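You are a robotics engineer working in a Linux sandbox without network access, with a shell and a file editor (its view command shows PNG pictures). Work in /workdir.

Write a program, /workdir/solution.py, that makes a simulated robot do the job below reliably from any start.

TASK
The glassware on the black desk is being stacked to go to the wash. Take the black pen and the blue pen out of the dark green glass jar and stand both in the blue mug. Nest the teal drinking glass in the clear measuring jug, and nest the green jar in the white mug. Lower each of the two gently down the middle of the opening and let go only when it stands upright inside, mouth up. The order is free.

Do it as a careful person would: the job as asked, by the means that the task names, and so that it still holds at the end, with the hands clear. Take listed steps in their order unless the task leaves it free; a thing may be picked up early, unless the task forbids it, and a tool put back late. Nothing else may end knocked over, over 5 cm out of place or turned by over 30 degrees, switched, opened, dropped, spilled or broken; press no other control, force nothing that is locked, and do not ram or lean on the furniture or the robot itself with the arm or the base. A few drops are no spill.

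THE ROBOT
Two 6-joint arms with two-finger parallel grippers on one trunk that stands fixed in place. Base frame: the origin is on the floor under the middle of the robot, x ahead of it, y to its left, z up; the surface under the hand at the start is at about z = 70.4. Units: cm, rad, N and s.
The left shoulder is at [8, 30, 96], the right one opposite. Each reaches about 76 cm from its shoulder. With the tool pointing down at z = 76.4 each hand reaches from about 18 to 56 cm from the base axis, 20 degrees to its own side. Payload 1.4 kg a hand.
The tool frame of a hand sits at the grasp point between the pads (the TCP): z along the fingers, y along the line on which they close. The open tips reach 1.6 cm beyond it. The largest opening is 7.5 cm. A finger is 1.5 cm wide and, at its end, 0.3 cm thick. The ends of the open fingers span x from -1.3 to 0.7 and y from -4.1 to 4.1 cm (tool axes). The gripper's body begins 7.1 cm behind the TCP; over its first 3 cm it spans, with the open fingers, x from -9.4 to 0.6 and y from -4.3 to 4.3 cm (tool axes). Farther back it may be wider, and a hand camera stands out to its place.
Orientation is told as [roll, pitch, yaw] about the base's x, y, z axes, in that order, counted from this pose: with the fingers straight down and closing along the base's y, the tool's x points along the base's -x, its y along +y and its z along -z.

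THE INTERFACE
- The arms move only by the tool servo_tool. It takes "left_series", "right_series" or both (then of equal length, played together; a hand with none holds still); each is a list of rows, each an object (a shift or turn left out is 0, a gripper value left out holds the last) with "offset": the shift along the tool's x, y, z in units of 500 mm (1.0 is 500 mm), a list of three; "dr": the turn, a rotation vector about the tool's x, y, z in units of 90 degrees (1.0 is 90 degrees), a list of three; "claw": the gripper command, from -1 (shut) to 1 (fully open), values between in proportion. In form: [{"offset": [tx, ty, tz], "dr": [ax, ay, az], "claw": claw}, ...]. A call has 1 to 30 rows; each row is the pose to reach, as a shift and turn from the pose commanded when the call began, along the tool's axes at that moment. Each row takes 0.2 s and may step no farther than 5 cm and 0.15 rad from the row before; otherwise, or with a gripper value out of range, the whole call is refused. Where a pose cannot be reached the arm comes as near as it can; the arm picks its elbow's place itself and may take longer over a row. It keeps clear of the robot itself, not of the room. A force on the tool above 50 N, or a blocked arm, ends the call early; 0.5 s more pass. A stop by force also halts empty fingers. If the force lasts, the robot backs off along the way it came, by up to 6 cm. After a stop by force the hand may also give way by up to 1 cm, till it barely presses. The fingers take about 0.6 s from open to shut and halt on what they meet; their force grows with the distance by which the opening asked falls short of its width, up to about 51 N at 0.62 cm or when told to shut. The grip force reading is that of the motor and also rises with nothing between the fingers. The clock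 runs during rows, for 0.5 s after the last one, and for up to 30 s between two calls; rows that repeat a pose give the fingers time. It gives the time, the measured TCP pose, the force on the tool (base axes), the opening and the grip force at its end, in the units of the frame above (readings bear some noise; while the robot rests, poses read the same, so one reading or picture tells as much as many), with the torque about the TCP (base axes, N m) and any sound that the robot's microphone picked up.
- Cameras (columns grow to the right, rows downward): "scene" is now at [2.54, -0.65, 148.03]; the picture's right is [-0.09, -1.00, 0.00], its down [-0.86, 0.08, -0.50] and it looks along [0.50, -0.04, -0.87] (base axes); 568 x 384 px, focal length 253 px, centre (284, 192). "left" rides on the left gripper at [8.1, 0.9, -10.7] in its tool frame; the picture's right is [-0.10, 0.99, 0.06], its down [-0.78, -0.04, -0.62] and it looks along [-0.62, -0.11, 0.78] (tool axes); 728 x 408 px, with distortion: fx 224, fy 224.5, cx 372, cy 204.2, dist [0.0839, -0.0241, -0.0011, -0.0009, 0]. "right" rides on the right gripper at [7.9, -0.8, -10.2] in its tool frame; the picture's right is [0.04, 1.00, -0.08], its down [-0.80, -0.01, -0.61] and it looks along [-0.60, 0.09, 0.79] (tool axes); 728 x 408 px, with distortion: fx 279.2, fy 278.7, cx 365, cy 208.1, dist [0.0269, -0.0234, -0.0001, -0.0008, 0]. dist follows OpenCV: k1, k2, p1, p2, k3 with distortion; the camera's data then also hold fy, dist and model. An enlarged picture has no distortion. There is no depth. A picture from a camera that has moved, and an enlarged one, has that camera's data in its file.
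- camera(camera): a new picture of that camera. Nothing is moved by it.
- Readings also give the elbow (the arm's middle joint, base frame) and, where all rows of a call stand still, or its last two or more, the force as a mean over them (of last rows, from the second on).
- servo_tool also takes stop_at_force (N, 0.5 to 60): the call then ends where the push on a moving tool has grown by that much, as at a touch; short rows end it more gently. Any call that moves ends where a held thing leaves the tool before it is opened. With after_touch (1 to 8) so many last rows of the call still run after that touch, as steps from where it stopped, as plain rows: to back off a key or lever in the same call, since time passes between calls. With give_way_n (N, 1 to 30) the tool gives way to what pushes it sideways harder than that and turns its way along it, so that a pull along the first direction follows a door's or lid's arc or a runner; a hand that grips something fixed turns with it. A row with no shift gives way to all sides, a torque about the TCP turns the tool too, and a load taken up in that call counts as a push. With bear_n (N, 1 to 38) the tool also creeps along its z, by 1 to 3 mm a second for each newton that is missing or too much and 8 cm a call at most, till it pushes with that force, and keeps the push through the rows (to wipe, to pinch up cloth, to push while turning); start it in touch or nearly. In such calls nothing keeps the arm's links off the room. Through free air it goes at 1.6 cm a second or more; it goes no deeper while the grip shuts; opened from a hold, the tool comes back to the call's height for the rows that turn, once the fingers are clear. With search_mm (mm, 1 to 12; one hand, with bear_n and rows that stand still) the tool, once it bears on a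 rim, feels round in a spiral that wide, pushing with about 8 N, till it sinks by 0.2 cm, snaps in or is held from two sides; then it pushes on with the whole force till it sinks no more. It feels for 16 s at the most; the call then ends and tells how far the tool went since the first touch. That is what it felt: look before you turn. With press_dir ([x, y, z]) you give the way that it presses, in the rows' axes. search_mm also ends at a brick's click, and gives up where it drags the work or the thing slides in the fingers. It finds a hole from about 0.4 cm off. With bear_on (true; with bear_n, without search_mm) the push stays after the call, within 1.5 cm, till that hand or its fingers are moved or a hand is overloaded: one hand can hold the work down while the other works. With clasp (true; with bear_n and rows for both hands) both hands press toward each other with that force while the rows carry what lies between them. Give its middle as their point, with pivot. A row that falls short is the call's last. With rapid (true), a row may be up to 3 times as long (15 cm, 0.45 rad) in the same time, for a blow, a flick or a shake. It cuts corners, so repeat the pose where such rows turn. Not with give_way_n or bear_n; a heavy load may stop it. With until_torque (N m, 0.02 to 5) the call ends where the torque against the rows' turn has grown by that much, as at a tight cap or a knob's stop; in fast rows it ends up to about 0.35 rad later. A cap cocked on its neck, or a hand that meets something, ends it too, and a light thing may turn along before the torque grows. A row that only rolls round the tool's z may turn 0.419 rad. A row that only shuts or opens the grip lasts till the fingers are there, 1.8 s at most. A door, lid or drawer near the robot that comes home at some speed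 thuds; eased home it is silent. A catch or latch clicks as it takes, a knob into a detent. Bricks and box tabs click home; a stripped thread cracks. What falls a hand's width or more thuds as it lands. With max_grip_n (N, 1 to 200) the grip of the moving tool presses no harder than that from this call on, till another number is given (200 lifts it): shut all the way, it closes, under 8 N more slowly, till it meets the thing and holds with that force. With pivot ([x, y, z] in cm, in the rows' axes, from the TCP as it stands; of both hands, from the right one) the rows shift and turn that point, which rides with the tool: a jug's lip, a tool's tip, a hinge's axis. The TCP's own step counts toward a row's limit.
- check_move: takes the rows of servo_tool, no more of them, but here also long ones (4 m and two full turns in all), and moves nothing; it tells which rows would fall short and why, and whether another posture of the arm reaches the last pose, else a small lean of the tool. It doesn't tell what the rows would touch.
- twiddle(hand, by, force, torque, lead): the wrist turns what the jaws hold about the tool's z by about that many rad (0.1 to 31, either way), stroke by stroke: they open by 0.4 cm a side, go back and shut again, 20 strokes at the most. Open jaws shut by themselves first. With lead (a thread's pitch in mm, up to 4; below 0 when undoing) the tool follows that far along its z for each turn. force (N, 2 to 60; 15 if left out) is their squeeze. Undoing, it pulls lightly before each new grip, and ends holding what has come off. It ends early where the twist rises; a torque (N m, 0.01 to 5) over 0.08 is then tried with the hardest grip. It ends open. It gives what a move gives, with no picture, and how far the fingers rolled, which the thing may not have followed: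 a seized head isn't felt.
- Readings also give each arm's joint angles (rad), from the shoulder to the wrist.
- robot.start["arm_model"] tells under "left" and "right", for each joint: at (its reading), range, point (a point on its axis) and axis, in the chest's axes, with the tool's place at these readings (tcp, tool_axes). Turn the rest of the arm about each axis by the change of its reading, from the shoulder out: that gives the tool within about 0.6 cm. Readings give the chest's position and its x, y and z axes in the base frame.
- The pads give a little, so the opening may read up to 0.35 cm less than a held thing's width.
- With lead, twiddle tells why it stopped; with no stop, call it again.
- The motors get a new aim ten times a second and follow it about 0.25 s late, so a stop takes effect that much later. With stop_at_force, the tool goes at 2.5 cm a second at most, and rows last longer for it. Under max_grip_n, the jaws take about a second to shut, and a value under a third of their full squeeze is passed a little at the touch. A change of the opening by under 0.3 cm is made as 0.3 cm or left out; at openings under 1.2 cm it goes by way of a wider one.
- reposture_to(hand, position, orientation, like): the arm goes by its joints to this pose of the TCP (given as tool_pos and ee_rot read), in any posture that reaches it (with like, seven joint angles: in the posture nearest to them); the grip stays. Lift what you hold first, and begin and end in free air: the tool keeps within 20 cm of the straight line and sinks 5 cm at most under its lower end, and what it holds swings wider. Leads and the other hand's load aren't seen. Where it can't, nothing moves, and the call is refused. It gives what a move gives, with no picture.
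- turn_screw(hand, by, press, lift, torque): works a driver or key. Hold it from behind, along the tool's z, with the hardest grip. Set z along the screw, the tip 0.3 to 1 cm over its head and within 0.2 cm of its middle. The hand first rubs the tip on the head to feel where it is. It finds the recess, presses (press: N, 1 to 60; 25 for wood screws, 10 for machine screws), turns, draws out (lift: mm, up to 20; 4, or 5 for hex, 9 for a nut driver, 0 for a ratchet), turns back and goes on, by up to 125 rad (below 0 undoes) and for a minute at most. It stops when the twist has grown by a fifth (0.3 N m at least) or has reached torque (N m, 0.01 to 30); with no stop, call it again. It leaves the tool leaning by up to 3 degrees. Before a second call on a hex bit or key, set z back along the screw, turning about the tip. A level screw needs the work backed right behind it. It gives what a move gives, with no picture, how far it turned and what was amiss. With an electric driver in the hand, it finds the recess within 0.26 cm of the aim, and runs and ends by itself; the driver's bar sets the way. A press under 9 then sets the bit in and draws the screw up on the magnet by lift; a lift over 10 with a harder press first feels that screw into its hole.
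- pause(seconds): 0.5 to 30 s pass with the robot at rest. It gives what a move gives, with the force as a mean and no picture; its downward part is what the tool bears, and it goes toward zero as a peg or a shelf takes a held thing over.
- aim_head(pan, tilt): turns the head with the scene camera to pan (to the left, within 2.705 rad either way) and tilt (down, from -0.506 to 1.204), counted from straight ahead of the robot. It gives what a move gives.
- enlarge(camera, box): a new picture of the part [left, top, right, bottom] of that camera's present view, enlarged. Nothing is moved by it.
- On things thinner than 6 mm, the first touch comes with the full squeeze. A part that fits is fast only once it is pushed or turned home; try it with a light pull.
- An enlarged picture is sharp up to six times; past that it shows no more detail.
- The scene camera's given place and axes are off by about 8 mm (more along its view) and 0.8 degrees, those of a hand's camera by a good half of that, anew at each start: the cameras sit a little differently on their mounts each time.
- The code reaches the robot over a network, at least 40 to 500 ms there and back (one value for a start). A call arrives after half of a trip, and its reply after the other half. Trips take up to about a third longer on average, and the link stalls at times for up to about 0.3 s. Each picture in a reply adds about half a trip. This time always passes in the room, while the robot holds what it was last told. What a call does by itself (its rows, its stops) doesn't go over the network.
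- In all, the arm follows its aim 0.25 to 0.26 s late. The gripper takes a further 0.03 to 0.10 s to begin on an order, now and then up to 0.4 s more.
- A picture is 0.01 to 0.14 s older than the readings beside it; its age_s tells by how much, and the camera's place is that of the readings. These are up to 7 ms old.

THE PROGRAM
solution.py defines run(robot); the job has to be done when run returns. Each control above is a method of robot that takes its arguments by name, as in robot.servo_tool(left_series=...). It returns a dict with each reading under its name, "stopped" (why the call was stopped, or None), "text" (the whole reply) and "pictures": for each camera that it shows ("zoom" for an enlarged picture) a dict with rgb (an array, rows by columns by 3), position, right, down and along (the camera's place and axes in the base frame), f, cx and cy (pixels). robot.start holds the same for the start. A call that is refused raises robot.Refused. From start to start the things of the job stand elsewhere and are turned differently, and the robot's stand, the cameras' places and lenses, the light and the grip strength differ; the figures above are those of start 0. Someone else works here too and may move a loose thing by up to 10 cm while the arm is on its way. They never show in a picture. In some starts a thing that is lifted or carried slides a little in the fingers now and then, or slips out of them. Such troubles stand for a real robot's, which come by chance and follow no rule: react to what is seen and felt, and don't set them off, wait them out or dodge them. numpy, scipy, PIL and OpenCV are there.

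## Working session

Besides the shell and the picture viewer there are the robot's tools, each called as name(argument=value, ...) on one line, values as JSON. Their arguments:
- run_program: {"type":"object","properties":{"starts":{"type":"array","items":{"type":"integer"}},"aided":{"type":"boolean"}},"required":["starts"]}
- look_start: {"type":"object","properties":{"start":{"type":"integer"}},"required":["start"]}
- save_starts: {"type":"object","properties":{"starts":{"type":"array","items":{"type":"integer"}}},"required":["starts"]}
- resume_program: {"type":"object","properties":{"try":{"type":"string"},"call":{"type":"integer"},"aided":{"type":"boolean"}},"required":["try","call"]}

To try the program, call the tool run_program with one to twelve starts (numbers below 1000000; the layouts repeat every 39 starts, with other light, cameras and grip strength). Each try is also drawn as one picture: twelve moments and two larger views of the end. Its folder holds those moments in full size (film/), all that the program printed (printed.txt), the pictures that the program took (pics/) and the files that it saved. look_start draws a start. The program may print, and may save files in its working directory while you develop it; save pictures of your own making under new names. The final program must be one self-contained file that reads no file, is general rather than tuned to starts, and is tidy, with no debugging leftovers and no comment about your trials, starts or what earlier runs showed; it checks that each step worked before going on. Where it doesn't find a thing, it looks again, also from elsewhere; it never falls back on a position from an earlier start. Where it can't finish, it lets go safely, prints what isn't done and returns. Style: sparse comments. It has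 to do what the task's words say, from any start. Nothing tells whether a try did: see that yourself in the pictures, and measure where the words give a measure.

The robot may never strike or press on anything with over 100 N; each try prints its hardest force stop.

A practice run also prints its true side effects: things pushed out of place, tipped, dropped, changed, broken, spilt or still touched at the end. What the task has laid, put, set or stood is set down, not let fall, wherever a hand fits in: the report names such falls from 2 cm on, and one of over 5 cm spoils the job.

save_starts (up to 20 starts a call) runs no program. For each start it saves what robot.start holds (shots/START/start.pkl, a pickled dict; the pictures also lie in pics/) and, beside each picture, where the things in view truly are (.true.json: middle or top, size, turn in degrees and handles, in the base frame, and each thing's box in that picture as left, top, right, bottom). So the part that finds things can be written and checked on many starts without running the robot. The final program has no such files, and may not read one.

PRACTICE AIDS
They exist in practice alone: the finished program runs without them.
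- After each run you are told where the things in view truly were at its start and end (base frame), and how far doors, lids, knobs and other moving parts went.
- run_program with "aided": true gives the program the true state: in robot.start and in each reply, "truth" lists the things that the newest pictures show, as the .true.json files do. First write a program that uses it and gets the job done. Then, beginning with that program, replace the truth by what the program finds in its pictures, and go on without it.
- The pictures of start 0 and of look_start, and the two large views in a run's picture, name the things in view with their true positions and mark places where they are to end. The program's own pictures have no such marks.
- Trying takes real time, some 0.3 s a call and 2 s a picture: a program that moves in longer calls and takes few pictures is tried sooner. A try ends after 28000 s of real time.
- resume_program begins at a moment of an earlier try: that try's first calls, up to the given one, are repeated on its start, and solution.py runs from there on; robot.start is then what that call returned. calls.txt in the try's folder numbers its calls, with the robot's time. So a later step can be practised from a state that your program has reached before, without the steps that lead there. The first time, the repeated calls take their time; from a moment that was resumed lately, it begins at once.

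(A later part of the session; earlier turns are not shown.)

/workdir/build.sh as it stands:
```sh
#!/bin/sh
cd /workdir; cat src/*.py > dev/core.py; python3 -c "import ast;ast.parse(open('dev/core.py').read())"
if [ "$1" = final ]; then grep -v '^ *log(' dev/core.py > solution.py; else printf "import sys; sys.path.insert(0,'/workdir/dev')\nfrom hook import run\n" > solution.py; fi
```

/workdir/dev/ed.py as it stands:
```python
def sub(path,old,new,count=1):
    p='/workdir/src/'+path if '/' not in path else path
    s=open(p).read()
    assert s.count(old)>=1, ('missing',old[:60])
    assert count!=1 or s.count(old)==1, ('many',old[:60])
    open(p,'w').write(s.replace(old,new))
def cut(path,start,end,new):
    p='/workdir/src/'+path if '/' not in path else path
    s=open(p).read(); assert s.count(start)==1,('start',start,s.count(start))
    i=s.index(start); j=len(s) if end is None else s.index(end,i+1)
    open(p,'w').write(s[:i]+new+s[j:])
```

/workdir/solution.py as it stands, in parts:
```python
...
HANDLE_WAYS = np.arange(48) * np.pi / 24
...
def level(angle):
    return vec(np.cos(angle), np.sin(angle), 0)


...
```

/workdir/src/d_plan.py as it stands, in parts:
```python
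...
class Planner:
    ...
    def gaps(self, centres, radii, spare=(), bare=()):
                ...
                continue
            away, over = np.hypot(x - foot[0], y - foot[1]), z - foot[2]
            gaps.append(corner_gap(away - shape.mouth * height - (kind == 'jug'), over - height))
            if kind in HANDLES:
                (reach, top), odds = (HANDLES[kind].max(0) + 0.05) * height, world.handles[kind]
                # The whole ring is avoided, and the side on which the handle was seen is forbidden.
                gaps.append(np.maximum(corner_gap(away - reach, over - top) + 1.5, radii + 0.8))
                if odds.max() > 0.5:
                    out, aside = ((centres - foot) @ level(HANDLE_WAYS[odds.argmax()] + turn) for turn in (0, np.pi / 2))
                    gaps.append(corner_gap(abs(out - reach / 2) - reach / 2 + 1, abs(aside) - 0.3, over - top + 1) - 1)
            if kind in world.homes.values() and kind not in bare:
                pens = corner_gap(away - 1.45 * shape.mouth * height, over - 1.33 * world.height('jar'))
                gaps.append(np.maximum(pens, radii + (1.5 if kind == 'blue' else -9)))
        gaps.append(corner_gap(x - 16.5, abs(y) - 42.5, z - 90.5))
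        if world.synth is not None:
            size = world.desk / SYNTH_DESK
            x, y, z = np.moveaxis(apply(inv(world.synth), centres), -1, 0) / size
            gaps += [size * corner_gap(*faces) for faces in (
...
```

```bash
cd /workdir/dev; python3 - <<'E'
from ed import *
sub('d_plan.py','''                    out, aside = ((centres - foot) @ level(HANDLE_WAYS[odds.argmax()] + turn) for turn in (0, np.pi / 2))
''','''                    way = HANDLE_WAYS[odds.argmax()]
                    out, aside = ((centres - foot) @ level(way + turn) for turn in (0, np.pi / 2))
''')
E
cd ..; sh build.sh final; rm -rf src_031; cp -r src src_031; grep -n "#" solution.py | grep -v "# ---" | sed 's/^\([0-9]*\):.*# /\1: /' | cut -c1-130; sed -n '/^class Rig/,/def nudge/p' solution.py
```

```text
18: true less read, per rad
20: from friction, per cm of reach
21: under a vessel, per cm of lever
23: Proportions, as fractions of the vessel's own height; then its usual height.
34: radii and heights
40: in jar heights
41: the synthesizer's measures hold for this desk height and scale with it
392: Before a bright background, reflections hide the jar's outermost green.
421: A highlight may wash out one of the three stripes on the pen, so the best of them counts.
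471: A vessel has x, y, height of its foot over the desk, two tilts and its own height.
482: The workplace varies in size as a whole, and so does each set of vessels.
649: its pens hide the far rim
698: Blur and glare swell an outline by an unknown part of a pixel.
824: Were the desk higher, the same picture would show a nearer and smaller vessel.
859: A pen at rest mostly stands upright or leans on the rim.
1009: The whole ring is avoided, and the side on which the handle was seen is forbidden.
1023: keyboard
1024: sloping panel
1025: case on top
1026: guitar bag
1027: monitor
1028: laptop
1046: small things lie about on the desk
1067: Each via pose: part of the way toward the other end, up, inward, aside, pitch.
1158: The robot changes its command when it stops or cannot reach a pose.
1476: The inner finger spans a chord of the rim; squeezed on a long one, the vessel would swing.
1520: Vessels
1585: its two ends look alike, and this may have been the closed one
1630: inside a snug nest, a correction would push the nest along
1680: Pens
1709: On its way out the pen may tip toward the arm, which then need not reach so far.
1716: Crowded pens wait until the jar is nested, since there the wrist can turn freely.
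1864: Things that have fallen
1882: A pen that was never taken and shows nowhere else must still be in the jar.
1996: The whole
2066: Each further round checks that all still holds, and takes up what is left.
class Rig:
    """Moves the tools to true poses and takes pictures for the world model."""

    def __init__(self, robot):
        self.robot, self.reading, self.world = robot, robot.start, World()
        self.lenses = robot.start['pictures']
        self.command = self.tools
        self.asked = {side: FULL_OPENING for side in SIDES}
        self.loads = {side: None for side in SIDES}
        self.play, self.weight = {}, 1.3
        first = {name: View(name, picture, self.reading) for name, picture in self.lenses.items()}
        self.brackets = {side: inv(self.tools[side]) @ first[side].told for side in SIDES}
        self.head = first['scene']

    @property
    def tools(self):
        return {side: read_pose(self.reading, side) for side in SIDES}

    def tool(self, side):
        return self.world.true_tool(side, read_pose(self.reading, side))

    def opening(self, side):
        return self.reading[side + '_grip_width']

    def planner(self, side, opening=None, laden=True):
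        opening = opening or max(self.opening(side), self.asked[side])
        return Planner(self.world, side, self.tool(other(side)), opening, self.loads[side] if laden else None)

    def sag(self, side, tool):
        laden = any(holder == side for holder, _ in self.world.held.values())
        return laden * self.weight * JOINT_SAG * jacobian(side, tool)[:, 2]

    def holding_command(self, side):
        """The command that would hold the tool where it is, were there no friction."""
        return turned(side, self.tools[side], self.sag(side, self.tools[side]))

    def lag(self, side):
        shift, turn = difference(self.holding_command(side), self.command[side])
        return max(norm(shift), 32 * norm(turn))

    def send(self, side, commands, openings=(), **options):
        openings = np.r_[openings, np.full(len(commands), self.asked[side])]
        for first in range(0, len(commands), 30):
            chunk = commands[first:first + 30]
            steps = inv(self.command[side]) @ chunk
            rows = [{'offset': (step[:3, 3] / 50).tolist(), 'dr': (turn / (np.pi / 2)).tolist(),
                     'claw': float(2 * opening / FULL_OPENING - 1)}
                    for step, turn, opening in zip(steps, turn_of(steps), openings[first:])]
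            droop = self.sag(side, chunk[-1]) @ jacobian(side, chunk[-1])[:, 2]
            allowed = max(5.5 + droop, self.lag(side) + 0.3)
            self.reading = self.robot.servo_tool(**{side + '_series': rows}, **options)
            self.command[side] = chunk[-1]
            lag = self.lag(side)
            # The robot changes its command when it stops or cannot reach a pose.
            if self.reading['stopped']:
                self.command[side] = self.tools[side]
                raise Setback(self.reading['stopped'])
            if lag > 1.3 and 'out of reach' in self.reading['text']:
                self.command[side] = self.holding_command(side)
            if lag > allowed:
                raise Setback('the %s arm fell short' % side)

    def follow(self, side, goals, pace=2.5, **options):
        """Go through true poses, easing in and out; pace is the longest step of a row."""
        told = [self.world.told_tool(side, goal) for goal in goals]
        knots = [self.command[side]] + [turned(side, tool, self.sag(side, tool)) for tool in told]
        lengths = [max(norm(shift) / pace, norm(turn) / 0.045 / pace, 1e-6)
                   for shift, turn in map(difference, knots, knots[1:])]
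        marks = np.r_[0, np.cumsum(lengths)]
        count = int(marks[-1]) + 4
        speeds = np.minimum(np.minimum(np.arange(count) + 1, count - np.arange(count)), 4)
        places = np.interp(np.cumsum(speeds) / speeds.sum() * marks[-1], marks, np.arange(len(marks)))
        legs = np.minimum(places.astype(int), len(goals) - 1)
        self.send(side, np.array([between(knots[i], knots[i + 1], [place - i])[0]
                                  for i, place in zip(legs, places)]), **options)
        self.play.pop(side, None)

    def nudge(self, side, goal, pace=0.6):
```

run_program(starts=[117,118,120,123,126,127,128,132,133,135,136,138])

```text
start 117: the program ran to its end; ended at 394 s after 333 calls; force stops 0; side effects: none; picture: runs/031_start117/film.png
truly, at the start (base frame, cm): pen middle [70.6, 7.0, 78.2], turned -122.0 degrees; mug middle [57.8, -3.1, 74.8], turned 86.0 degrees; pen middle [71.9, 4.3, 78.2], turned 84.0 degrees; drinking glass middle [41.3, -34.5, 77.0], turned 40.0 degrees; measuring jug middle [40.8, -15.0, 77.8], turned 60.0 degrees; pen jar middle [71.0, 5.8, 75.9], turned 83.0 degrees; mug middle [45.2, 10.2, 74.8], turned 10.0 degrees; synthesizer high e key middle [50.0, 29.8, 80.2], turned to -0.0 degrees (shut 0.0, open 4.0); synthesizer high f key middle [49.8, 27.6, 80.2], turned to -0.0 degrees (shut 0.0, open 4.0); synthesizer high d key middle [50.2, 32.1, 80.2], turned to -0.0 degrees (shut 0.0, open 4.0); synthesizer high g key middle [49.5, 25.3, 80.2], turned to -0.0 degrees (shut 0.0, open 4.0); synthesizer high c key middle [50.4, 34.3, 80.2], turned to -0.0 degrees (shut 0.0, open 4.0); synthesizer high a key middle [49.3, 23.1, 80.2], turned to -0.0 degrees (shut 0.0, open 4.0);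 synthesizer mid b key middle [50.7, 36.6, 80.2], turned to -0.0 degrees (shut 0.0, open 4.0); synthesizer high b key middle [49.1, 20.8, 80.2], turned to -0.0 degrees (shut 0.0, open 4.0); synthesizer high d sharp key middle [54.2, 30.5, 81.1], turned to -0.0 degrees (shut 0.0, open 4.0)
truly, at the end (base frame, cm): pen middle [57.7, -7.5, 77.9], turned -170.0 degrees; mug middle [58.0, -3.2, 74.8], turned 86.0 degrees; pen middle [57.3, -3.8, 77.0], turned 66.0 degrees; drinking glass middle [40.1, -16.5, 77.4], turned 67.0 degrees; measuring jug middle [40.8, -15.0, 77.8], turned 60.0 degrees; pen jar middle [43.9, 9.7, 76.6], turned 87.0 degrees; mug middle [45.5, 10.1, 74.8], turned 9.0 degrees; synthesizer high g key middle [49.5, 25.3, 80.2], turned to -0.0 degrees (shut 0.0, open 4.0); synthesizer high f key middle [49.8, 27.6, 80.2], turned to -0.0 degrees (shut 0.0, open 4.0); synthesizer high a key middle [49.3, 23.1, 80.2], turned to -0.0 degrees (shut 0.0, open 4.0); synthesizer high e key middle [50.0, 29.8, 80.2], turned to -0.0 degrees (shut 0.0, open 4.0); synthesizer high b key middle [49.1, 20.8, 80.2], turned to -0.0 degrees (shut 0.0, open 4.0); synthesizer high d key middle [50.2, 32.1, 80.2], turned to -0.0 degrees (shut 0.0, open 4.0); synthesizer high c key middle [50.4, 34.3, 80.2], turned to -0.0 degrees (shut 0.0, open 4.0); synthesizer mid b key middle [50.7, 36.6, 80.2], turned to -0.0 degrees (shut 0.0, open 4.0); synthesizer high f sharp key middle [53.7, 26.0, 81.1], turned to -0.0 degrees (shut 0.0, open 4.0)
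truly, parts that move: synthesizer high e key turns from 0 (shut) to 4 (open) degrees: -0 at the start, -0 to -0 on the way, -0 at the end; synthesizer high f key turns from 0 (shut) to 4 (open) degrees: -0 at the start, -0 to -0 on the way, -0 at the end; synthesizer high d key turns from 0 (shut) to 4 (open) degrees: -0 at the start, -0 to -0 on the way, -0 at the end; synthesizer high g key turns from 0 (shut) to 4 (open) degrees: -0 at the start, -0 to -0 on the way, -0 at the end; synthesizer high c key turns from 0 (shut) to 4 (open) degrees: -0 at the start, -0 to -0 on the way, -0 at the end; synthesizer high a key turns from 0 (shut) to 4 (open) degrees: -0 at the start, -0 to -0 on the way, -0 at the end; synthesizer mid b key turns from 0 (shut) to 4 (open) degrees: -0 at the start, -0 to -0 on the way, -0 at the end; synthesizer high b key turns from 0 (shut) to 4 (open) degrees: -0 at the start, -0 to -0 on the way, -0 at the end
the teal glass has been moved
Done.

start 118: the program ran to its end; ended at 419 s after 325 calls; force stops 0; side effects: none; picture: runs/031_start118/film.png
truly, at the start (base frame, cm): pen middle [73.8, 36.7, 84.5], turned 161.0 degrees; mug middle [50.9, 24.3, 81.0], turned -2.0 degrees; pen middle [75.1, 39.3, 84.6], turned -164.0 degrees; drinking glass middle [51.3, -2.2, 83.0], turned -79.0 degrees; measuring jug middle [38.3, 8.4, 83.8], turned -92.0 degrees; pen jar middle [74.5, 37.9, 82.3], turned 173.0 degrees; mug middle [49.4, 36.0, 81.0], turned 161.0 degrees; computer mouse middle [35.7, -30.7, 78.1], turned -34.0 degrees; note block middle [53.0, -23.5, 79.9], turned -114.0 degrees; laptop middle [53.1, -51.0, 80.9], turned -124.0 degrees; laptop riser middle [53.1, -51.0, 78.2], turned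 -124.0 degrees; synthesizer high f key middle [49.4, 59.1, 86.8], turned to -0.0 degrees (shut 0.0, open 4.0); synthesizer high e key middle [49.6, 61.5, 86.8], turned to -0.0 degrees (shut 0.0, open 4.0); synthesizer high g key middle [49.3, 56.6, 86.8], turned to -0.0 degrees (shut 0.0, open 4.0); synthesizer high d key middle [49.8, 64.0, 86.8], turned to -0.0 degrees (shut 0.0, open 4.0); synthesizer high a key middle [49.1, 54.2, 86.8], turned to -0.0 degrees (shut 0.0, open 4.0)
truly, at the end (base frame, cm): pen middle [52.0, 24.1, 84.5], turned 111.0 degrees; mug middle [51.0, 24.2, 81.0], turned -2.0 degrees; pen middle [49.6, 23.1, 83.5], turned 137.0 degrees; drinking glass middle [38.3, 9.9, 83.4], turned -99.0 degrees; measuring jug middle [38.3, 8.4, 83.8], turned -92.0 degrees; pen jar middle [51.3, 35.3, 83.0], turned 160.0 degrees; mug middle [49.6, 35.9, 81.0], turned 161.0 degrees; computer mouse middle [35.7, -30.7, 78.1], turned -34.0 degrees; synthesizer high b key middle [48.9, 51.8, 86.8], turned to -0.0 degrees (shut 0.0, open 4.0); note block middle [53.0, -23.5, 79.9], turned -114.0 degrees; synthesizer high a key middle [49.1, 54.2, 86.8], turned to -0.0 degrees (shut 0.0, open 4.0); synthesizer high a sharp key middle [53.4, 52.7, 87.8], turned to -0.0 degrees (shut 0.0, open 4.0); synthesizer high g sharp key middle [53.6, 55.1, 87.8], turned to -0.0 degrees (shut 0.0, open 4.0); book middle [15.3, -42.9, 73.0], turned -2.0 degrees; laptop middle [53.1, -51.0, 80.9], turned -124.0 degrees; laptop riser middle [53.1, -51.0, 78.2], turned -124.0 degrees
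truly, parts that move: synthesizer high f key turns from 0 (shut) to 4 (open) degrees: -0 at the start, -0 to -0 on the way, -0 at the end; synthesizer high e key turns from 0 (shut) to 4 (open) degrees: -0 at the start, -0 to -0 on the way, -0 at the end; synthesizer high g key turns from 0 (shut) to 4 (open) degrees: -0 at the start, -0 to -0 on the way, -0 at the end; synthesizer high d key turns from 0 (shut) to 4 (open) degrees: -0 at the start, -0 to -0 on the way, -0 at the end; synthesizer high a key turns from 0 (shut) to 4 (open) degrees: -0 at the start, -0 to -0 on the way, -0 at the end; laptop enter button slides from 0 (shut) to 3 (open) mm: -0 at the start, -0 to -0 on the way, -0 at the end; synthesizer high b key turns from 0 (shut) to 4 (open) degrees: -0 at the start, -0 to -0 on the way, -0 at the end; synthesizer high a sharp key turns from 0 (shut) to 4 (open) degrees: -0 at the start, -0 to -0 on the way, -0 at the end
Done.

start 120: the program ran to its end; ended at 464 s after 316 calls; force stops 0; side effects: none; picture: runs/031_start120/film.png
truly, at the start (base frame, cm): pen middle [64.3, 25.3, 79.0], turned 21.0 degrees; mug middle [51.9, 14.6, 75.6], turned 92.0 degrees; pen middle [65.0, 23.1, 79.0], turned 118.0 degrees; drinking glass middle [40.7, -18.8, 77.0], turned -175.0 degrees; measuring jug middle [37.4, -0.9, 77.6], turned -89.0 degrees; pen jar middle [66.2, 25.0, 76.7], turned -120.0 degrees; mug middle [38.8, 17.2, 75.6], turned 7.0 degrees; computer mouse middle [42.2, -36.4, 73.0], turned -32.0 degrees; note block middle [63.1, -38.1, 74.6], turned 32.0 degrees; synthesizer high b key middle [43.4, 34.8, 81.0], turned to -0.0 degrees (shut 0.0, open 4.0); synthesizer high a key middle [43.3, 37.1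, 81.0], turned to -0.0 degrees (shut 0.0, open 4.0); synthesizer high a sharp key middle [47.5, 36.1, 82.0], turned to -0.0 degrees (shut 0.0, open 4.0); synthesizer high g key middle [43.2, 39.3, 81.0], turned to -0.0 degrees (shut 0.0, open 4.0); synthesizer high g sharp key middle [47.4, 38.3, 82.0], turned to -0.0 degrees (shut 0.0, open 4.0); synthesizer high f key middle [43.1, 41.6, 81.0], turned to -0.0 degrees (shut 0.0, open 4.0); synthesizer high f sharp key middle [47.3, 40.6, 82.0], turned to -0.0 degrees (shut 0.0, open 4.0)
truly, at the end (base frame, cm): pen middle [49.6, 12.3, 78.7], turned -79.0 degrees; mug middle [52.0, 14.5, 75.6], turned 92.0 degrees; pen middle [54.4, 12.0, 78.7], turned 75.0 degrees; drinking glass middle [37.3, 0.4, 77.3], turned -150.0 degrees; measuring jug middle [37.4, -0.9, 77.6], turned -89.0 degrees; pen jar middle [37.3, 16.7, 77.4], turned -147.0 degrees; mug middle [39.0, 16.9, 75.6], turned 7.0 degrees; synthesizer high b key middle [43.4, 34.8, 81.0], turned to -0.0 degrees (shut 0.0, open 4.0); synthesizer high a key middle [43.3, 37.1, 81.0], turned to -0.0 degrees (shut 0.0, open 4.0); synthesizer high g key middle [43.2, 39.3, 81.0], turned to -0.0 degrees (shut 0.0, open 4.0); synthesizer high a sharp key middle [47.5, 36.1, 82.0], turned to -0.0 degrees (shut 0.0, open 4.0); synthesizer high f key middle [43.1, 41.6, 81.0], turned to -0.0 degrees (shut 0.0, open 4.0); synthesizer high g sharp key middle [47.4, 38.3, 82.0], turned to -0.0 degrees (shut 0.0, open 4.0); synthesizer high e key middle [43.1, 43.9, 81.0], turned to -0.0 degrees (shut 0.0, open 4.0); synthesizer high f sharp key middle [47.3, 40.6, 82.0], turned to -0.0 degrees (shut 0.0, open 4.0); synthesizer high d key middle [43.0, 46.2, 81.0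], turned to -0.0 degrees (shut 0.0, open 4.0)
truly, parts that move: synthesizer high b key turns from 0 (shut) to 4 (open) degrees: -0 at the start, -0 to -0 on the way, -0 at the end; synthesizer high a key turns from 0 (shut) to 4 (open) degrees: -0 at the start, -0 to -0 on the way, -0 at the end; synthesizer high a sharp key turns from 0 (shut) to 4 (open) degrees: -0 at the start, -0 to -0 on the way, -0 at the end; synthesizer high g key turns from 0 (shut) to 4 (open) degrees: -0 at the start, -0 to -0 on the way, -0 at the end; synthesizer high g sharp key turns from 0 (shut) to 4 (open) degrees: -0 at the start, -0 to -0 on the way, -0 at the end; synthesizer high f key turns from 0 (shut) to 4 (open) degrees: -0 at the start, -0 to -0 on the way, -0 at the end; synthesizer high f sharp key turns from 0 (shut) to 4 (open) degrees: -0 at the start, -0 to -0 on the way, -0 at the end; synthesizer high e key turns from 0 (shut) to 4 (open) degrees: -0 at the start, -0 to -0 on the way, -0 at the end
Done.

start 123: the program ran to its end; ended at 482 s after 332 calls; force stops 0; side effects: none; picture: runs/031_start123/film.png
truly, at the start (base frame, cm): pen middle [76.8, 23.8, 86.9], turned 160.0 degrees; mug middle [58.7, 20.1, 82.9], turned -111.0 degrees; pen middle [78.5, 26.6, 86.9], turned 68.0 degrees; drinking glass middle [49.7, -16.6, 84.3], turned -15.0 degrees; measuring jug middle [46.1, 3.0, 85.1], turned 95.0 degrees; pen jar middle [78.6, 24.3, 84.3], turned -99.0 degrees; mug middle [40.6, 26.0, 82.9], turned 83.0 degrees; computer mouse middle [52.2, -33.5, 79.5], turned -59.0 degrees; synthesizer high b key middle [46.2, 45.4, 88.5], turned to -0.0 degrees (shut 0.0, open 4.0); synthesizer high a key middle [46.0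, 47.9, 88.5], turned to -0.0 degrees (shut 0.0, open 4.0); synthesizer high a sharp key middle [50.6, 47.1, 89.5], turned to -0.0 degrees (shut 0.0, open 4.0); synthesizer high g key middle [45.8, 50.4, 88.5], turned to -0.0 degrees (shut 0.0, open 4.0); synthesizer high g sharp key middle [50.4, 49.6, 89.5], turned to -0.0 degrees (shut 0.0, open 4.0); synthesizer high f key middle [45.5, 52.9, 88.5], turned to -0.0 degrees (shut 0.0, open 4.0); synthesizer high f sharp key middle [50.2, 52.1, 89.5], turned to -0.0 degrees (shut 0.0, open 4.0); note pad middle [60.2, -18.7, 78.1], turned -100.0 degrees
truly, at the end (base frame, cm): pen middle [61.3, 19.4, 86.6], turned 141.0 degrees; mug middle [59.0, 20.1, 82.9], turned -111.0 degrees; pen middle [61.2, 22.3, 85.5], turned 62.0 degrees; drinking glass middle [46.2, 1.7, 84.7], turned -8.0 degrees; measuring jug middle [46.1, 3.0, 85.1], turned 95.0 degrees; pen jar middle [40.4, 24.0, 85.0], turned -119.0 degrees; mug middle [40.6, 26.0, 82.9], turned 83.0 degrees; synthesizer high b key middle [46.2, 45.4, 88.5], turned to -0.0 degrees (shut 0.0, open 4.0); synthesizer high a key middle [46.0, 47.9, 88.5], turned to -0.0 degrees (shut 0.0, open 4.0); synthesizer high g key middle [45.8, 50.4, 88.5], turned to -0.0 degrees (shut 0.0, open 4.0); synthesizer high a sharp key middle [50.6, 47.1, 89.5], turned to -0.0 degrees (shut 0.0, open 4.0); synthesizer high f key middle [45.5, 52.9, 88.5], turned to -0.0 degrees (shut 0.0, open 4.0); synthesizer high g sharp key middle [50.4, 49.6, 89.5], turned to -0.0 degrees (shut 0.0, open 4.0); synthesizer high e key middle [45.3, 55.4, 88.5], turned to -0.0 degrees (shut 0.0, open 4.0); synthesizer high f sharp key middle [50.2, 52.1, 89.5], turned to -0.0 degrees (shut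 0.0, open 4.0); synthesizer high d key middle [45.1, 57.9, 88.5], turned to -0.0 degrees (shut 0.0, open 4.0)
truly, parts that move: synthesizer high b key turns from 0 (shut) to 4 (open) degrees: -0 at the start, -0 to -0 on the way, -0 at the end; synthesizer high a key turns from 0 (shut) to 4 (open) degrees: -0 at the start, -0 to -0 on the way, -0 at the end; synthesizer high a sharp key turns from 0 (shut) to 4 (open) degrees: -0 at the start, -0 to -0 on the way, -0 at the end; synthesizer high g key turns from 0 (shut) to 4 (open) degrees: -0 at the start, -0 to -0 on the way, -0 at the end; synthesizer high g sharp key turns from 0 (shut) to 4 (open) degrees: -0 at the start, -0 to -0 on the way, -0 at the end; synthesizer high f key turns from 0 (shut) to 4 (open) degrees: -0 at the start, -0 to -0 on the way, -0 at the end; synthesizer high f sharp key turns from 0 (shut) to 4 (open) degrees: -0 at the start, -0 to -0 on the way, -0 at the end; synthesizer high e key turns from 0 (shut) to 4 (open) degrees: -0 at the start, -0 to -0 on the way, -0 at the end
Done.

start 126: the program ran to its end; ended at 489 s after 373 calls; force stops 0; side effects: none; picture: runs/031_start126/film.png
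truly, at the start (base frame, cm): 
truly, at the end (base frame, cm): pen middle [57.6, 3.1, 84.6], turned 20.0 degrees; mug middle [54.9, 2.7, 82.2], turned -143.0 degrees; pen middle [57.8, 5.0, 85.0], turned 110.0 degrees; drinking glass middle [45.5, -13.7, 84.2], turned 86.0 degrees; measuring jug middle [46.6, -13.8, 84.5], turned 6.0 degrees; pen jar middle [38.1, 3.1, 84.2], turned 65.0 degrees; mug middle [37.8, 4.9, 82.2], turned 98.0 degrees; synthesizer high b key middle [47.3, 26.2, 88.3], turned to -0.0 degrees (shut 0.0, open 4.0); synthesizer high a key middle [47.3, 28.7, 88.3], turned to -0.0 degrees (shut 0.0, open 4.0); synthesizer high g key middle [47.3, 31.2, 88.3], turned to -0.0 degrees (shut 0.0, open 4.0); synthesizer high f key middle [47.3, 33.7, 88.3], turned to -0.0 degrees (shut 0.0, open 4.0); synthesizer high e key middle [47.3, 36.2, 88.3], turned to -0.0 degrees (shut 0.0, open 4.0); synthesizer high d key middle [47.3, 38.6, 88.3], turned to -0.0 degrees (shut 0.0, open 4.0); synthesizer high a sharp key middle [51.8, 27.5, 89.2], turned to -0.0 degrees (shut 0.0, open 4.0); synthesizer high g sharp key middle [51.8, 29.9, 89.2], turned to -0.0 degrees (shut 0.0, open 4.0); synthesizer high f sharp key middle [51.8, 32.4, 89.2], turned to -0.0 degrees (shut 0.0, open 4.0)
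truly, parts that move: synthesizer high g key turns from 0 (shut) to 4 (open) degrees: -0 at the start, -0 to -0 on the way, -0 at the end; synthesizer high f key turns from 0 (shut) to 4 (open) degrees: -0 at the start, -0 to -0 on the way, -0 at the end; synthesizer high a key turns from 0 (shut) to 4 (open) degrees: -0 at the start, -0 to -0 on the way, -0 at the end; synthesizer high e key turns from 0 (shut) to 4 (open) degrees: -0 at the start, -0 to -0 on the way, -0 at the end; synthesizer high b key turns from 0 (shut) to 4 (open) degrees: -0 at the start, -0 to -0 on the way, -0 at the end; synthesizer high d key turns from 0 (shut) to 4 (open) degrees: -0 at the start, -0 to -0 on the way, -0 at the end; synthesizer mid b key turns from 0 (shut) to 4 (open) degrees: -0 at the start, -0 to -0 on the way, -0 at the end; synthesizer high f sharp key turns from 0 (shut) to 4 (open) degrees: -0 at the start, -0 to -0 on the way, -0 at the end
the black pen is out of reach
Done.

start 127: the program ran to its end; ended at 585 s after 350 calls; force stops 0; side effects: none; picture: runs/031_start127/film.png
truly, at the start (base frame, cm): pen middle [74.0, 17.9, 89.1], turned 41.0 degrees; mug middle [63.0, 11.5, 84.9], turned -129.0 degrees; pen middle [75.3, 21.8, 89.1], turned 83.0 degrees; drinking glass middle [45.3, -29.1, 86.1], turned 19.0 degrees; measuring jug middle [43.5, -9.5, 86.8], turned 94.0 degrees; pen jar middle [75.0, 19.5, 86.3], turned -1.0 degrees; mug middle [37.1, 10.2, 84.9], turned -90.0 degrees; synthesizer high b key middle [44.6, 33.4, 90.5], turned to -0.0 degrees (shut 0.0, open 4.0); synthesizer high a key middle [44.4, 35.9, 90.5], turned to -0.0 degrees (shut 0.0, open 4.0); synthesizer high f key middle [44.1,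 41.0, 90.5], turned to -0.0 degrees (shut 0.0, open 4.0); synthesizer high e key middle [43.9, 43.5, 90.5], turned to -0.0 degrees (shut 0.0, open 4.0); synthesizer high a sharp key middle [49.1, 35.0, 91.5], turned to -0.0 degrees (shut 0.0, open 4.0); synthesizer high d key middle [43.7, 46.0, 90.5], turned to -0.0 degrees (shut 0.0, open 4.0); studio rack gain knob middle [41.1, 46.1, 77.8], turned to 0.0 degrees (shut 0.0, open 270.0); synthesizer high c key middle [43.5, 48.6, 90.5], turned to -0.0 degrees (shut 0.0, open 4.0); synthesizer high d sharp key middle [48.4, 45.1, 91.5], turned to -0.0 degrees (shut 0.0, open 4.0)
truly, at the end (base frame, cm): pen middle [65.1, 11.5, 87.7], turned 26.0 degrees; mug middle [63.0, 11.5, 84.9], turned -129.0 degrees; pen middle [62.6, 12.7, 87.7], turned 34.0 degrees; drinking glass middle [43.8, -10.7, 86.5], turned 46.0 degrees; measuring jug middle [43.5, -9.5, 86.8], turned 94.0 degrees; pen jar middle [37.0, 12.3, 87.1], turned -2.0 degrees; mug middle [37.0, 10.2, 84.9], turned -90.0 degrees; synthesizer high b key middle [44.6, 33.4, 90.5], turned to -0.0 degrees (shut 0.0, open 4.0); synthesizer high a key middle [44.4, 35.9, 90.5], turned to -0.0 degrees (shut 0.0, open 4.0); synthesizer high g key middle [44.2, 38.4, 90.5], turned to -0.0 degrees (shut 0.0, open 4.0); synthesizer high f key middle [44.1, 41.0, 90.5], turned to -0.0 degrees (shut 0.0, open 4.0); synthesizer high a sharp key middle [49.1, 35.0, 91.5], turned to -0.0 degrees (shut 0.0, open 4.0); synthesizer high e key middle [43.9, 43.5, 90.5], turned to -0.0 degrees (shut 0.0, open 4.0); synthesizer high g sharp key middle [48.9, 37.5, 91.5], turned to -0.0 degrees (shut 0.0, open 4.0); synthesizer high f sharp key middle [48.7, 40.0, 91.5],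 turned to -0.0 degrees (shut 0.0, open 4.0); synthesizer high d key middle [43.7, 46.0, 90.5], turned to -0.0 degrees (shut 0.0, open 4.0)
truly, parts that move: synthesizer high b key turns from 0 (shut) to 4 (open) degrees: -0 at the start, -0 to -0 on the way, -0 at the end; synthesizer high a key turns from 0 (shut) to 4 (open) degrees: -0 at the start, -0 to -0 on the way, -0 at the end; synthesizer high f key turns from 0 (shut) to 4 (open) degrees: -0 at the start, -0 to -0 on the way, -0 at the end; synthesizer high e key turns from 0 (shut) to 4 (open) degrees: -0 at the start, -0 to -0 on the way, -0 at the end; synthesizer high a sharp key turns from 0 (shut) to 4 (open) degrees: -0 at the start, -0 to -0 on the way, -0 at the end; synthesizer high d key turns from 0 (shut) to 4 (open) degrees: -0 at the start, -0 to -0 on the way, -0 at the end; studio rack gain knob turns from 0 (shut) to 270 (open) degrees: 0 at the start, 0 to 0 on the way, 0 at the end; synthesizer high c key turns from 0 (shut) to 4 (open) degrees: -0 at the start, -0 to -0 on the way, -0 at the end
stopped in row 7 (right hand): the held thing left the tool; the commanded pose is now the measured one
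Done.

start 128: the program ran to its end; ended at 444 s after 341 calls; force stops 0; side effects: none; picture: runs/031_start128/film.png
truly, at the start (base frame, cm): pen middle [64.5, 5.9, 75.6], turned 122.0 degrees; mug middle [52.3, 6.9, 72.4], turned 47.0 degrees; pen middle [64.2, 3.2, 75.6], turned 141.0 degrees; drinking glass middle [39.6, -25.6, 74.0], turned -83.0 degrees; measuring jug middle [42.2, -11.8, 74.7], turned -93.0 degrees; pen jar middle [63.5, 4.2, 73.5], turned -81.0 degrees; mug middle [38.4, 8.4, 72.4], turned 156.0 degrees; synthesizer high b key middle [45.0, 24.6, 77.8], turned to -0.0 degrees (shut 0.0, open 4.0); synthesizer high a key middle [45.1, 26.8, 77.8], turned to -0.0 degrees (shut 0.0, open 4.0); synthesizer high g key middle [45.2, 29.0, 77.8], turned to -0.0 degrees (shut 0.0, open 4.0); synthesizer high a sharp key middle [49.1, 25.5, 78.7], turned to -0.0 degrees (shut 0.0, open 4.0); synthesizer high g sharp key middle [49.2, 27.7, 78.7], turned to -0.0 degrees (shut 0.0, open 4.0); synthesizer high f key middle [45.3, 31.2, 77.8], turned to -0.0 degrees (shut 0.0, open 4.0); synthesizer high f sharp key middle [49.3, 30.0, 78.7], turned to -0.0 degrees (shut 0.0, open 4.0); synthesizer high e key middle [45.4, 33.5, 77.8], turned to -0.0 degrees (shut 0.0, open 4.0); synthesizer volume knob middle [56.0, 26.9, 82.3], turned to 0.0 degrees (shut 0.0, open 270.0)
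truly, at the end (base frame, cm): pen middle [49.6, 3.9, 75.4], turned 95.0 degrees; mug middle [52.3, 6.9, 72.4], turned 47.0 degrees; pen middle [53.5, 6.2, 75.3], turned 150.0 degrees; drinking glass middle [42.3, -10.4, 74.4], turned -53.0 degrees; measuring jug middle [42.2, -11.8, 74.7], turned -93.0 degrees; pen jar middle [39.9, 7.9, 74.1], turned -69.0 degrees; mug middle [38.4, 8.5, 72.4], turned 157.0 degrees; synthesizer high f key middle [45.3, 31.2, 77.8], turned to -0.0 degrees (shut 0.0, open 4.0); synthesizer high g key middle [45.2, 29.0, 77.8], turned to -0.0 degrees (shut 0.0, open 4.0); synthesizer high e key middle [45.4, 33.5, 77.8], turned to -0.0 degrees (shut 0.0, open 4.0); synthesizer high a key middle [45.1, 26.8, 77.8], turned to -0.0 degrees (shut 0.0, open 4.0); synthesizer high d key middle [45.5, 35.7, 77.8], turned to -0.0 degrees (shut 0.0, open 4.0); synthesizer high b key middle [45.0, 24.6, 77.8], turned to -0.0 degrees (shut 0.0, open 4.0); synthesizer high c key middle [45.6, 37.9, 77.8], turned to -0.0 degrees (shut 0.0, open 4.0); synthesizer mid b key middle [45.7, 40.1, 77.8], turned to -0.0 degrees (shut 0.0, open 4.0); synthesizer high f sharp key middle [49.3, 30.0, 78.7], turned to -0.0 degrees (shut 0.0, open 4.0)
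truly, parts that move: synthesizer high b key turns from 0 (shut) to 4 (open) degrees: -0 at the start, -0 to -0 on the way, -0 at the end; synthesizer high a key turns from 0 (shut) to 4 (open) degrees: -0 at the start, -0 to -0 on the way, -0 at the end; synthesizer high g key turns from 0 (shut) to 4 (open) degrees: -0 at the start, -0 to -0 on the way, -0 at the end; synthesizer high a sharp key turns from 0 (shut) to 4 (open) degrees: -0 at the start, -0 to -0 on the way, -0 at the end; synthesizer high g sharp key turns from 0 (shut) to 4 (open) degrees: -0 at the start, -0 to -0 on the way, -0 at the end; synthesizer high f key turns from 0 (shut) to 4 (open) degrees: -0 at the start, -0 to -0 on the way, -0 at the end; synthesizer high f sharp key turns from 0 (shut) to 4 (open) degrees: -0 at the start, -0 to -0 on the way, -0 at the end; synthesizer high e key turns from 0 (shut) to 4 (open) degrees: -0 at the start, -0 to -0 on the way, -0 at the end
the teal glass has been moved
Done.

start 132: the program ran to its end; ended at 452 s after 351 calls; force stops 0; side effects: none; picture: runs/031_start132/film.png
truly, at the start (base frame, cm): pen middle [61.7, 13.3, 76.5], turned -124.0 degrees; mug middle [50.3, 11.8, 73.0], turned -46.0 degrees; pen middle [63.7, 12.1, 76.5], turned -179.0 degrees; drinking glass middle [40.8, -31.9, 74.6], turned -25.0 degrees; measuring jug middle [39.0, -11.7, 75.3], turned 92.0 degrees; pen jar middle [63.7, 14.3, 74.2], turned 134.0 degrees; mug middle [36.1, 4.9, 73.0], turned 111.0 degrees; synthesizer mid f key middle [40.3, 48.2, 78.2], turned to -0.0 degrees (shut 0.0, open 4.0); synthesizer mid g key middle [40.4, 46.0, 78.2], turned to -0.0 degrees (shut 0.0, open 4.0); synthesizer mid e key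 middle [40.2, 50.4, 78.2], turned to -0.0 degrees (shut 0.0, open 4.0); synthesizer mid a key middle [40.5, 43.8, 78.2], turned to -0.0 degrees (shut 0.0, open 4.0); synthesizer mid d key middle [40.1, 52.7, 78.2], turned to -0.0 degrees (shut 0.0, open 4.0); synthesizer mid b key middle [40.5, 41.5, 78.2], turned to -0.0 degrees (shut 0.0, open 4.0); synthesizer mid c key middle [40.1, 54.9, 78.2], turned to -0.0 degrees (shut 0.0, open 4.0); synthesizer high c key middle [40.6, 39.3, 78.2], turned to -0.0 degrees (shut 0.0, open 4.0); synthesizer mid f sharp key middle [44.4, 47.2, 79.1], turned to -0.0 degrees (shut 0.0, open 4.0)
truly, at the end (base frame, cm): pen middle [48.3, 13.8, 75.3], turned -123.0 degrees; mug middle [50.5, 11.8, 73.0], turned -46.0 degrees; pen middle [47.5, 11.1, 76.3], turned 150.0 degrees; drinking glass middle [38.6, -12.9, 75.0], turned 2.0 degrees; measuring jug middle [38.8, -11.4, 75.3], turned 89.0 degrees; pen jar middle [36.8, 3.3, 74.9], turned 95.0 degrees; mug middle [36.2, 4.9, 73.0], turned 111.0 degrees; synthesizer high b key middle [41.1, 25.9, 78.2], turned to -0.0 degrees (shut 0.0, open 4.0); synthesizer high a key middle [41.0, 28.1, 78.2], turned to -0.0 degrees (shut 0.0, open 4.0); synthesizer high g key middle [40.9, 30.4, 78.2], turned to -0.0 degrees (shut 0.0, open 4.0); synthesizer high f key middle [40.9, 32.6, 78.2], turned to -0.0 degrees (shut 0.0, open 4.0); synthesizer high a sharp key middle [45.1, 27.1, 79.1], turned to -0.0 degrees (shut 0.0, open 4.0); synthesizer high e key middle [40.8, 34.8, 78.2], turned to -0.0 degrees (shut 0.0, open 4.0); synthesizer high g sharp key middle [45.0, 29.4, 79.1], turned to -0.0 degrees (shut 0.0, open 4.0); synthesizer high f sharp key middle [44.9, 31.6, 79.1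], turned to -0.0 degrees (shut 0.0, open 4.0); synthesizer high d key middle [40.7, 37.1, 78.2], turned to -0.0 degrees (shut 0.0, open 4.0)
truly, parts that move: synthesizer mid f key turns from 0 (shut) to 4 (open) degrees: -0 at the start, -0 to -0 on the way, -0 at the end; synthesizer mid g key turns from 0 (shut) to 4 (open) degrees: -0 at the start, -0 to -0 on the way, -0 at the end; synthesizer mid e key turns from 0 (shut) to 4 (open) degrees: -0 at the start, -0 to -0 on the way, -0 at the end; synthesizer mid a key turns from 0 (shut) to 4 (open) degrees: -0 at the start, -0 to -0 on the way, -0 at the end; synthesizer mid d key turns from 0 (shut) to 4 (open) degrees: -0 at the start, -0 to -0 on the way, -0 at the end; synthesizer mid b key turns from 0 (shut) to 4 (open) degrees: -0 at the start, -0 to -0 on the way, -0 at the end; synthesizer mid c key turns from 0 (shut) to 4 (open) degrees: -0 at the start, -0 to -0 on the way, -0 at the end; synthesizer high c key turns from 0 (shut) to 4 (open) degrees: -0 at the start, -0 to -0 on the way, -0 at the end
stopped in row 9 (right hand): the held thing left the tool; the commanded pose is now the measured one
Done.

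start 133: the program ran to its end; ended at 577 s after 360 calls; force stops 0; side effects: none; picture: runs/031_start133/film.png
truly, at the start (base frame, cm): pen middle [45.2, 67.2, 86.7], turned 1.0 degrees; mug middle [46.5, 54.1, 83.0], turned 36.0 degrees; pen middle [43.3, 70.6, 86.7], turned -36.0 degrees; drinking glass middle [65.1, 34.8, 85.5], turned -132.0 degrees; measuring jug middle [54.8, 25.9, 86.3], turned 147.0 degrees; pen jar middle [43.9, 68.7, 84.3], turned 21.0 degrees; mug middle [31.4, 50.8, 83.0], turned 139.0 degrees; synthesizer high b key middle [23.0, 63.2, 89.2], turned to -0.0 degrees (shut 0.0, open 4.0); synthesizer high a key middle [21.1, 64.8, 89.2], turned to -0.0 degrees (shut 0.0, open 4.0); synthesizer high g key middle [19.2, 66.5, 89.2], turned to -0.0 degrees (shut 0.0, open 4.0); synthesizer high f key middle [17.3, 68.1, 89.2], turned to -0.0 degrees (shut 0.0, open 4.0); synthesizer high a sharp key middle [25.0, 67.5, 90.2], turned to -0.0 degrees (shut 0.0, open 4.0); synthesizer high e key middle [15.4, 69.8, 89.2], turned to -0.0 degrees (shut 0.0, open 4.0); synthesizer high g sharp key middle [23.1, 69.1, 90.2], turned to -0.0 degrees (shut 0.0, open 4.0); synthesizer high f sharp key middle [21.2, 70.7, 90.2], turned to -0.0 degrees (shut 0.0, open 4.0); synthesizer high d key middle [13.5, 71.4, 89.2], turned to -0.0 degrees (shut 0.0, open 4.0)
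truly, at the end (base frame, cm): pen middle [47.8, 53.2, 86.4], turned -65.0 degrees; mug middle [46.5, 54.1, 83.0], turned 36.0 degrees; pen middle [44.6, 50.6, 86.2], turned -56.0 degrees; drinking glass middle [56.2, 25.0, 85.9], turned -130.0 degrees; measuring jug middle [54.8, 25.9, 86.3], turned 147.0 degrees; pen jar middle [32.7, 49.6, 85.0], turned -11.0 degrees; mug middle [31.4, 50.8, 83.0], turned 139.0 degrees; synthesizer high b key middle [23.0, 63.2, 89.2], turned to -0.0 degrees (shut 0.0, open 4.0); synthesizer high a key middle [21.1, 64.8, 89.2], turned to -0.0 degrees (shut 0.0, open 4.0); synthesizer high g key middle [19.2, 66.5, 89.2], turned to -0.0 degrees (shut 0.0, open 4.0); synthesizer high a sharp key middle [25.0, 67.5, 90.2], turned to -0.0 degrees (shut 0.0, open 4.0); synthesizer high g sharp key middle [23.1, 69.1, 90.2], turned to -0.0 degrees (shut 0.0, open 4.0); synthesizer high f key middle [17.3, 68.1, 89.2], turned to -0.0 degrees (shut 0.0, open 4.0); synthesizer high f sharp key middle [21.2, 70.7, 90.2], turned to -0.0 degrees (shut 0.0, open 4.0); synthesizer high e key middle [15.4, 69.8, 89.2], turned to -0.0 degrees (shut 0.0, open 4.0); synthesizer high d key middle [13.5, 71.4, 89.2], turned to -0.0 degrees (shut 0.0, open 4.0)
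truly, parts that move: synthesizer high b key turns from 0 (shut) to 4 (open) degrees: -0 at the start, -0 to -0 on the way, -0 at the end; synthesizer high a key turns from 0 (shut) to 4 (open) degrees: -0 at the start, -0 to -0 on the way, -0 at the end; synthesizer high g key turns from 0 (shut) to 4 (open) degrees: -0 at the start, -0 to -0 on the way, -0 at the end; synthesizer high f key turns from 0 (shut) to 4 (open) degrees: -0 at the start, -0 to -0 on the way, -0 at the end; synthesizer high a sharp key turns from 0 (shut) to 4 (open) degrees: -0 at the start, -0 to -0 on the way, -0 at the end; synthesizer high e key turns from 0 (shut) to 4 (open) degrees: -0 at the start, -0 to -0 on the way, -0 at the end; synthesizer high g sharp key turns from 0 (shut) to 4 (open) degrees: -0 at the start, -0 to -0 on the way, -0 at the end; synthesizer high f sharp key turns from 0 (shut) to 4 (open) degrees: -0 at the start, -0 to -0 on the way, -0 at the end
stopped in row 9 (left hand): the held thing left the tool; the commanded pose is now the measured one
Done.

start 135: the program ran to its end; ended at 402 s after 340 calls; force stops 0; side effects: none; picture: runs/031_start135/film.png
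truly, at the start (base frame, cm): pen middle [61.4, 17.5, 85.9], turned -99.0 degrees; mug middle [42.0, 7.4, 82.2], turned -176.0 degrees; pen middle [65.0, 17.7, 85.9], turned -59.0 degrees; drinking glass middle [44.0, -27.3, 83.8], turned 118.0 degrees; measuring jug middle [48.0, -9.5, 84.5], turned -153.0 degrees; pen jar middle [63.5, 17.0, 83.5], turned 144.0 degrees; mug middle [48.5, 21.0, 82.2], turned 21.0 degrees; synthesizer high b key middle [49.4, 33.4, 88.2], turned to -0.0 degrees (shut 0.0, open 4.0); synthesizer high g key middle [49.2, 38.4, 88.2], turned to -0.0 degrees (shut 0.0, open 4.0); synthesizer high f key middle [49.2, 40.9, 88.2], turned to -0.0 degrees (shut 0.0, open 4.0); synthesizer high a sharp key middle [53.8, 34.8, 89.2], turned to -0.0 degrees (shut 0.0, open 4.0); synthesizer high e key middle [49.1, 43.4, 88.2], turned to -0.0 degrees (shut 0.0, open 4.0); studio rack phantom switch middle [46.3, 39.7, 75.2], turned to -0.0 degrees (shut 0.0, open 50.0); synthesizer high d key middle [49.1, 45.9, 88.2], turned to -0.0 degrees (shut 0.0, open 4.0); synthesizer high d sharp key middle [53.6, 44.7, 89.2], turned to -0.0 degrees (shut 0.0, open 4.0); synthesizer high c key middle [49.0, 48.4, 88.2], turned to -0.0 degrees (shut 0.0, open 4.0)
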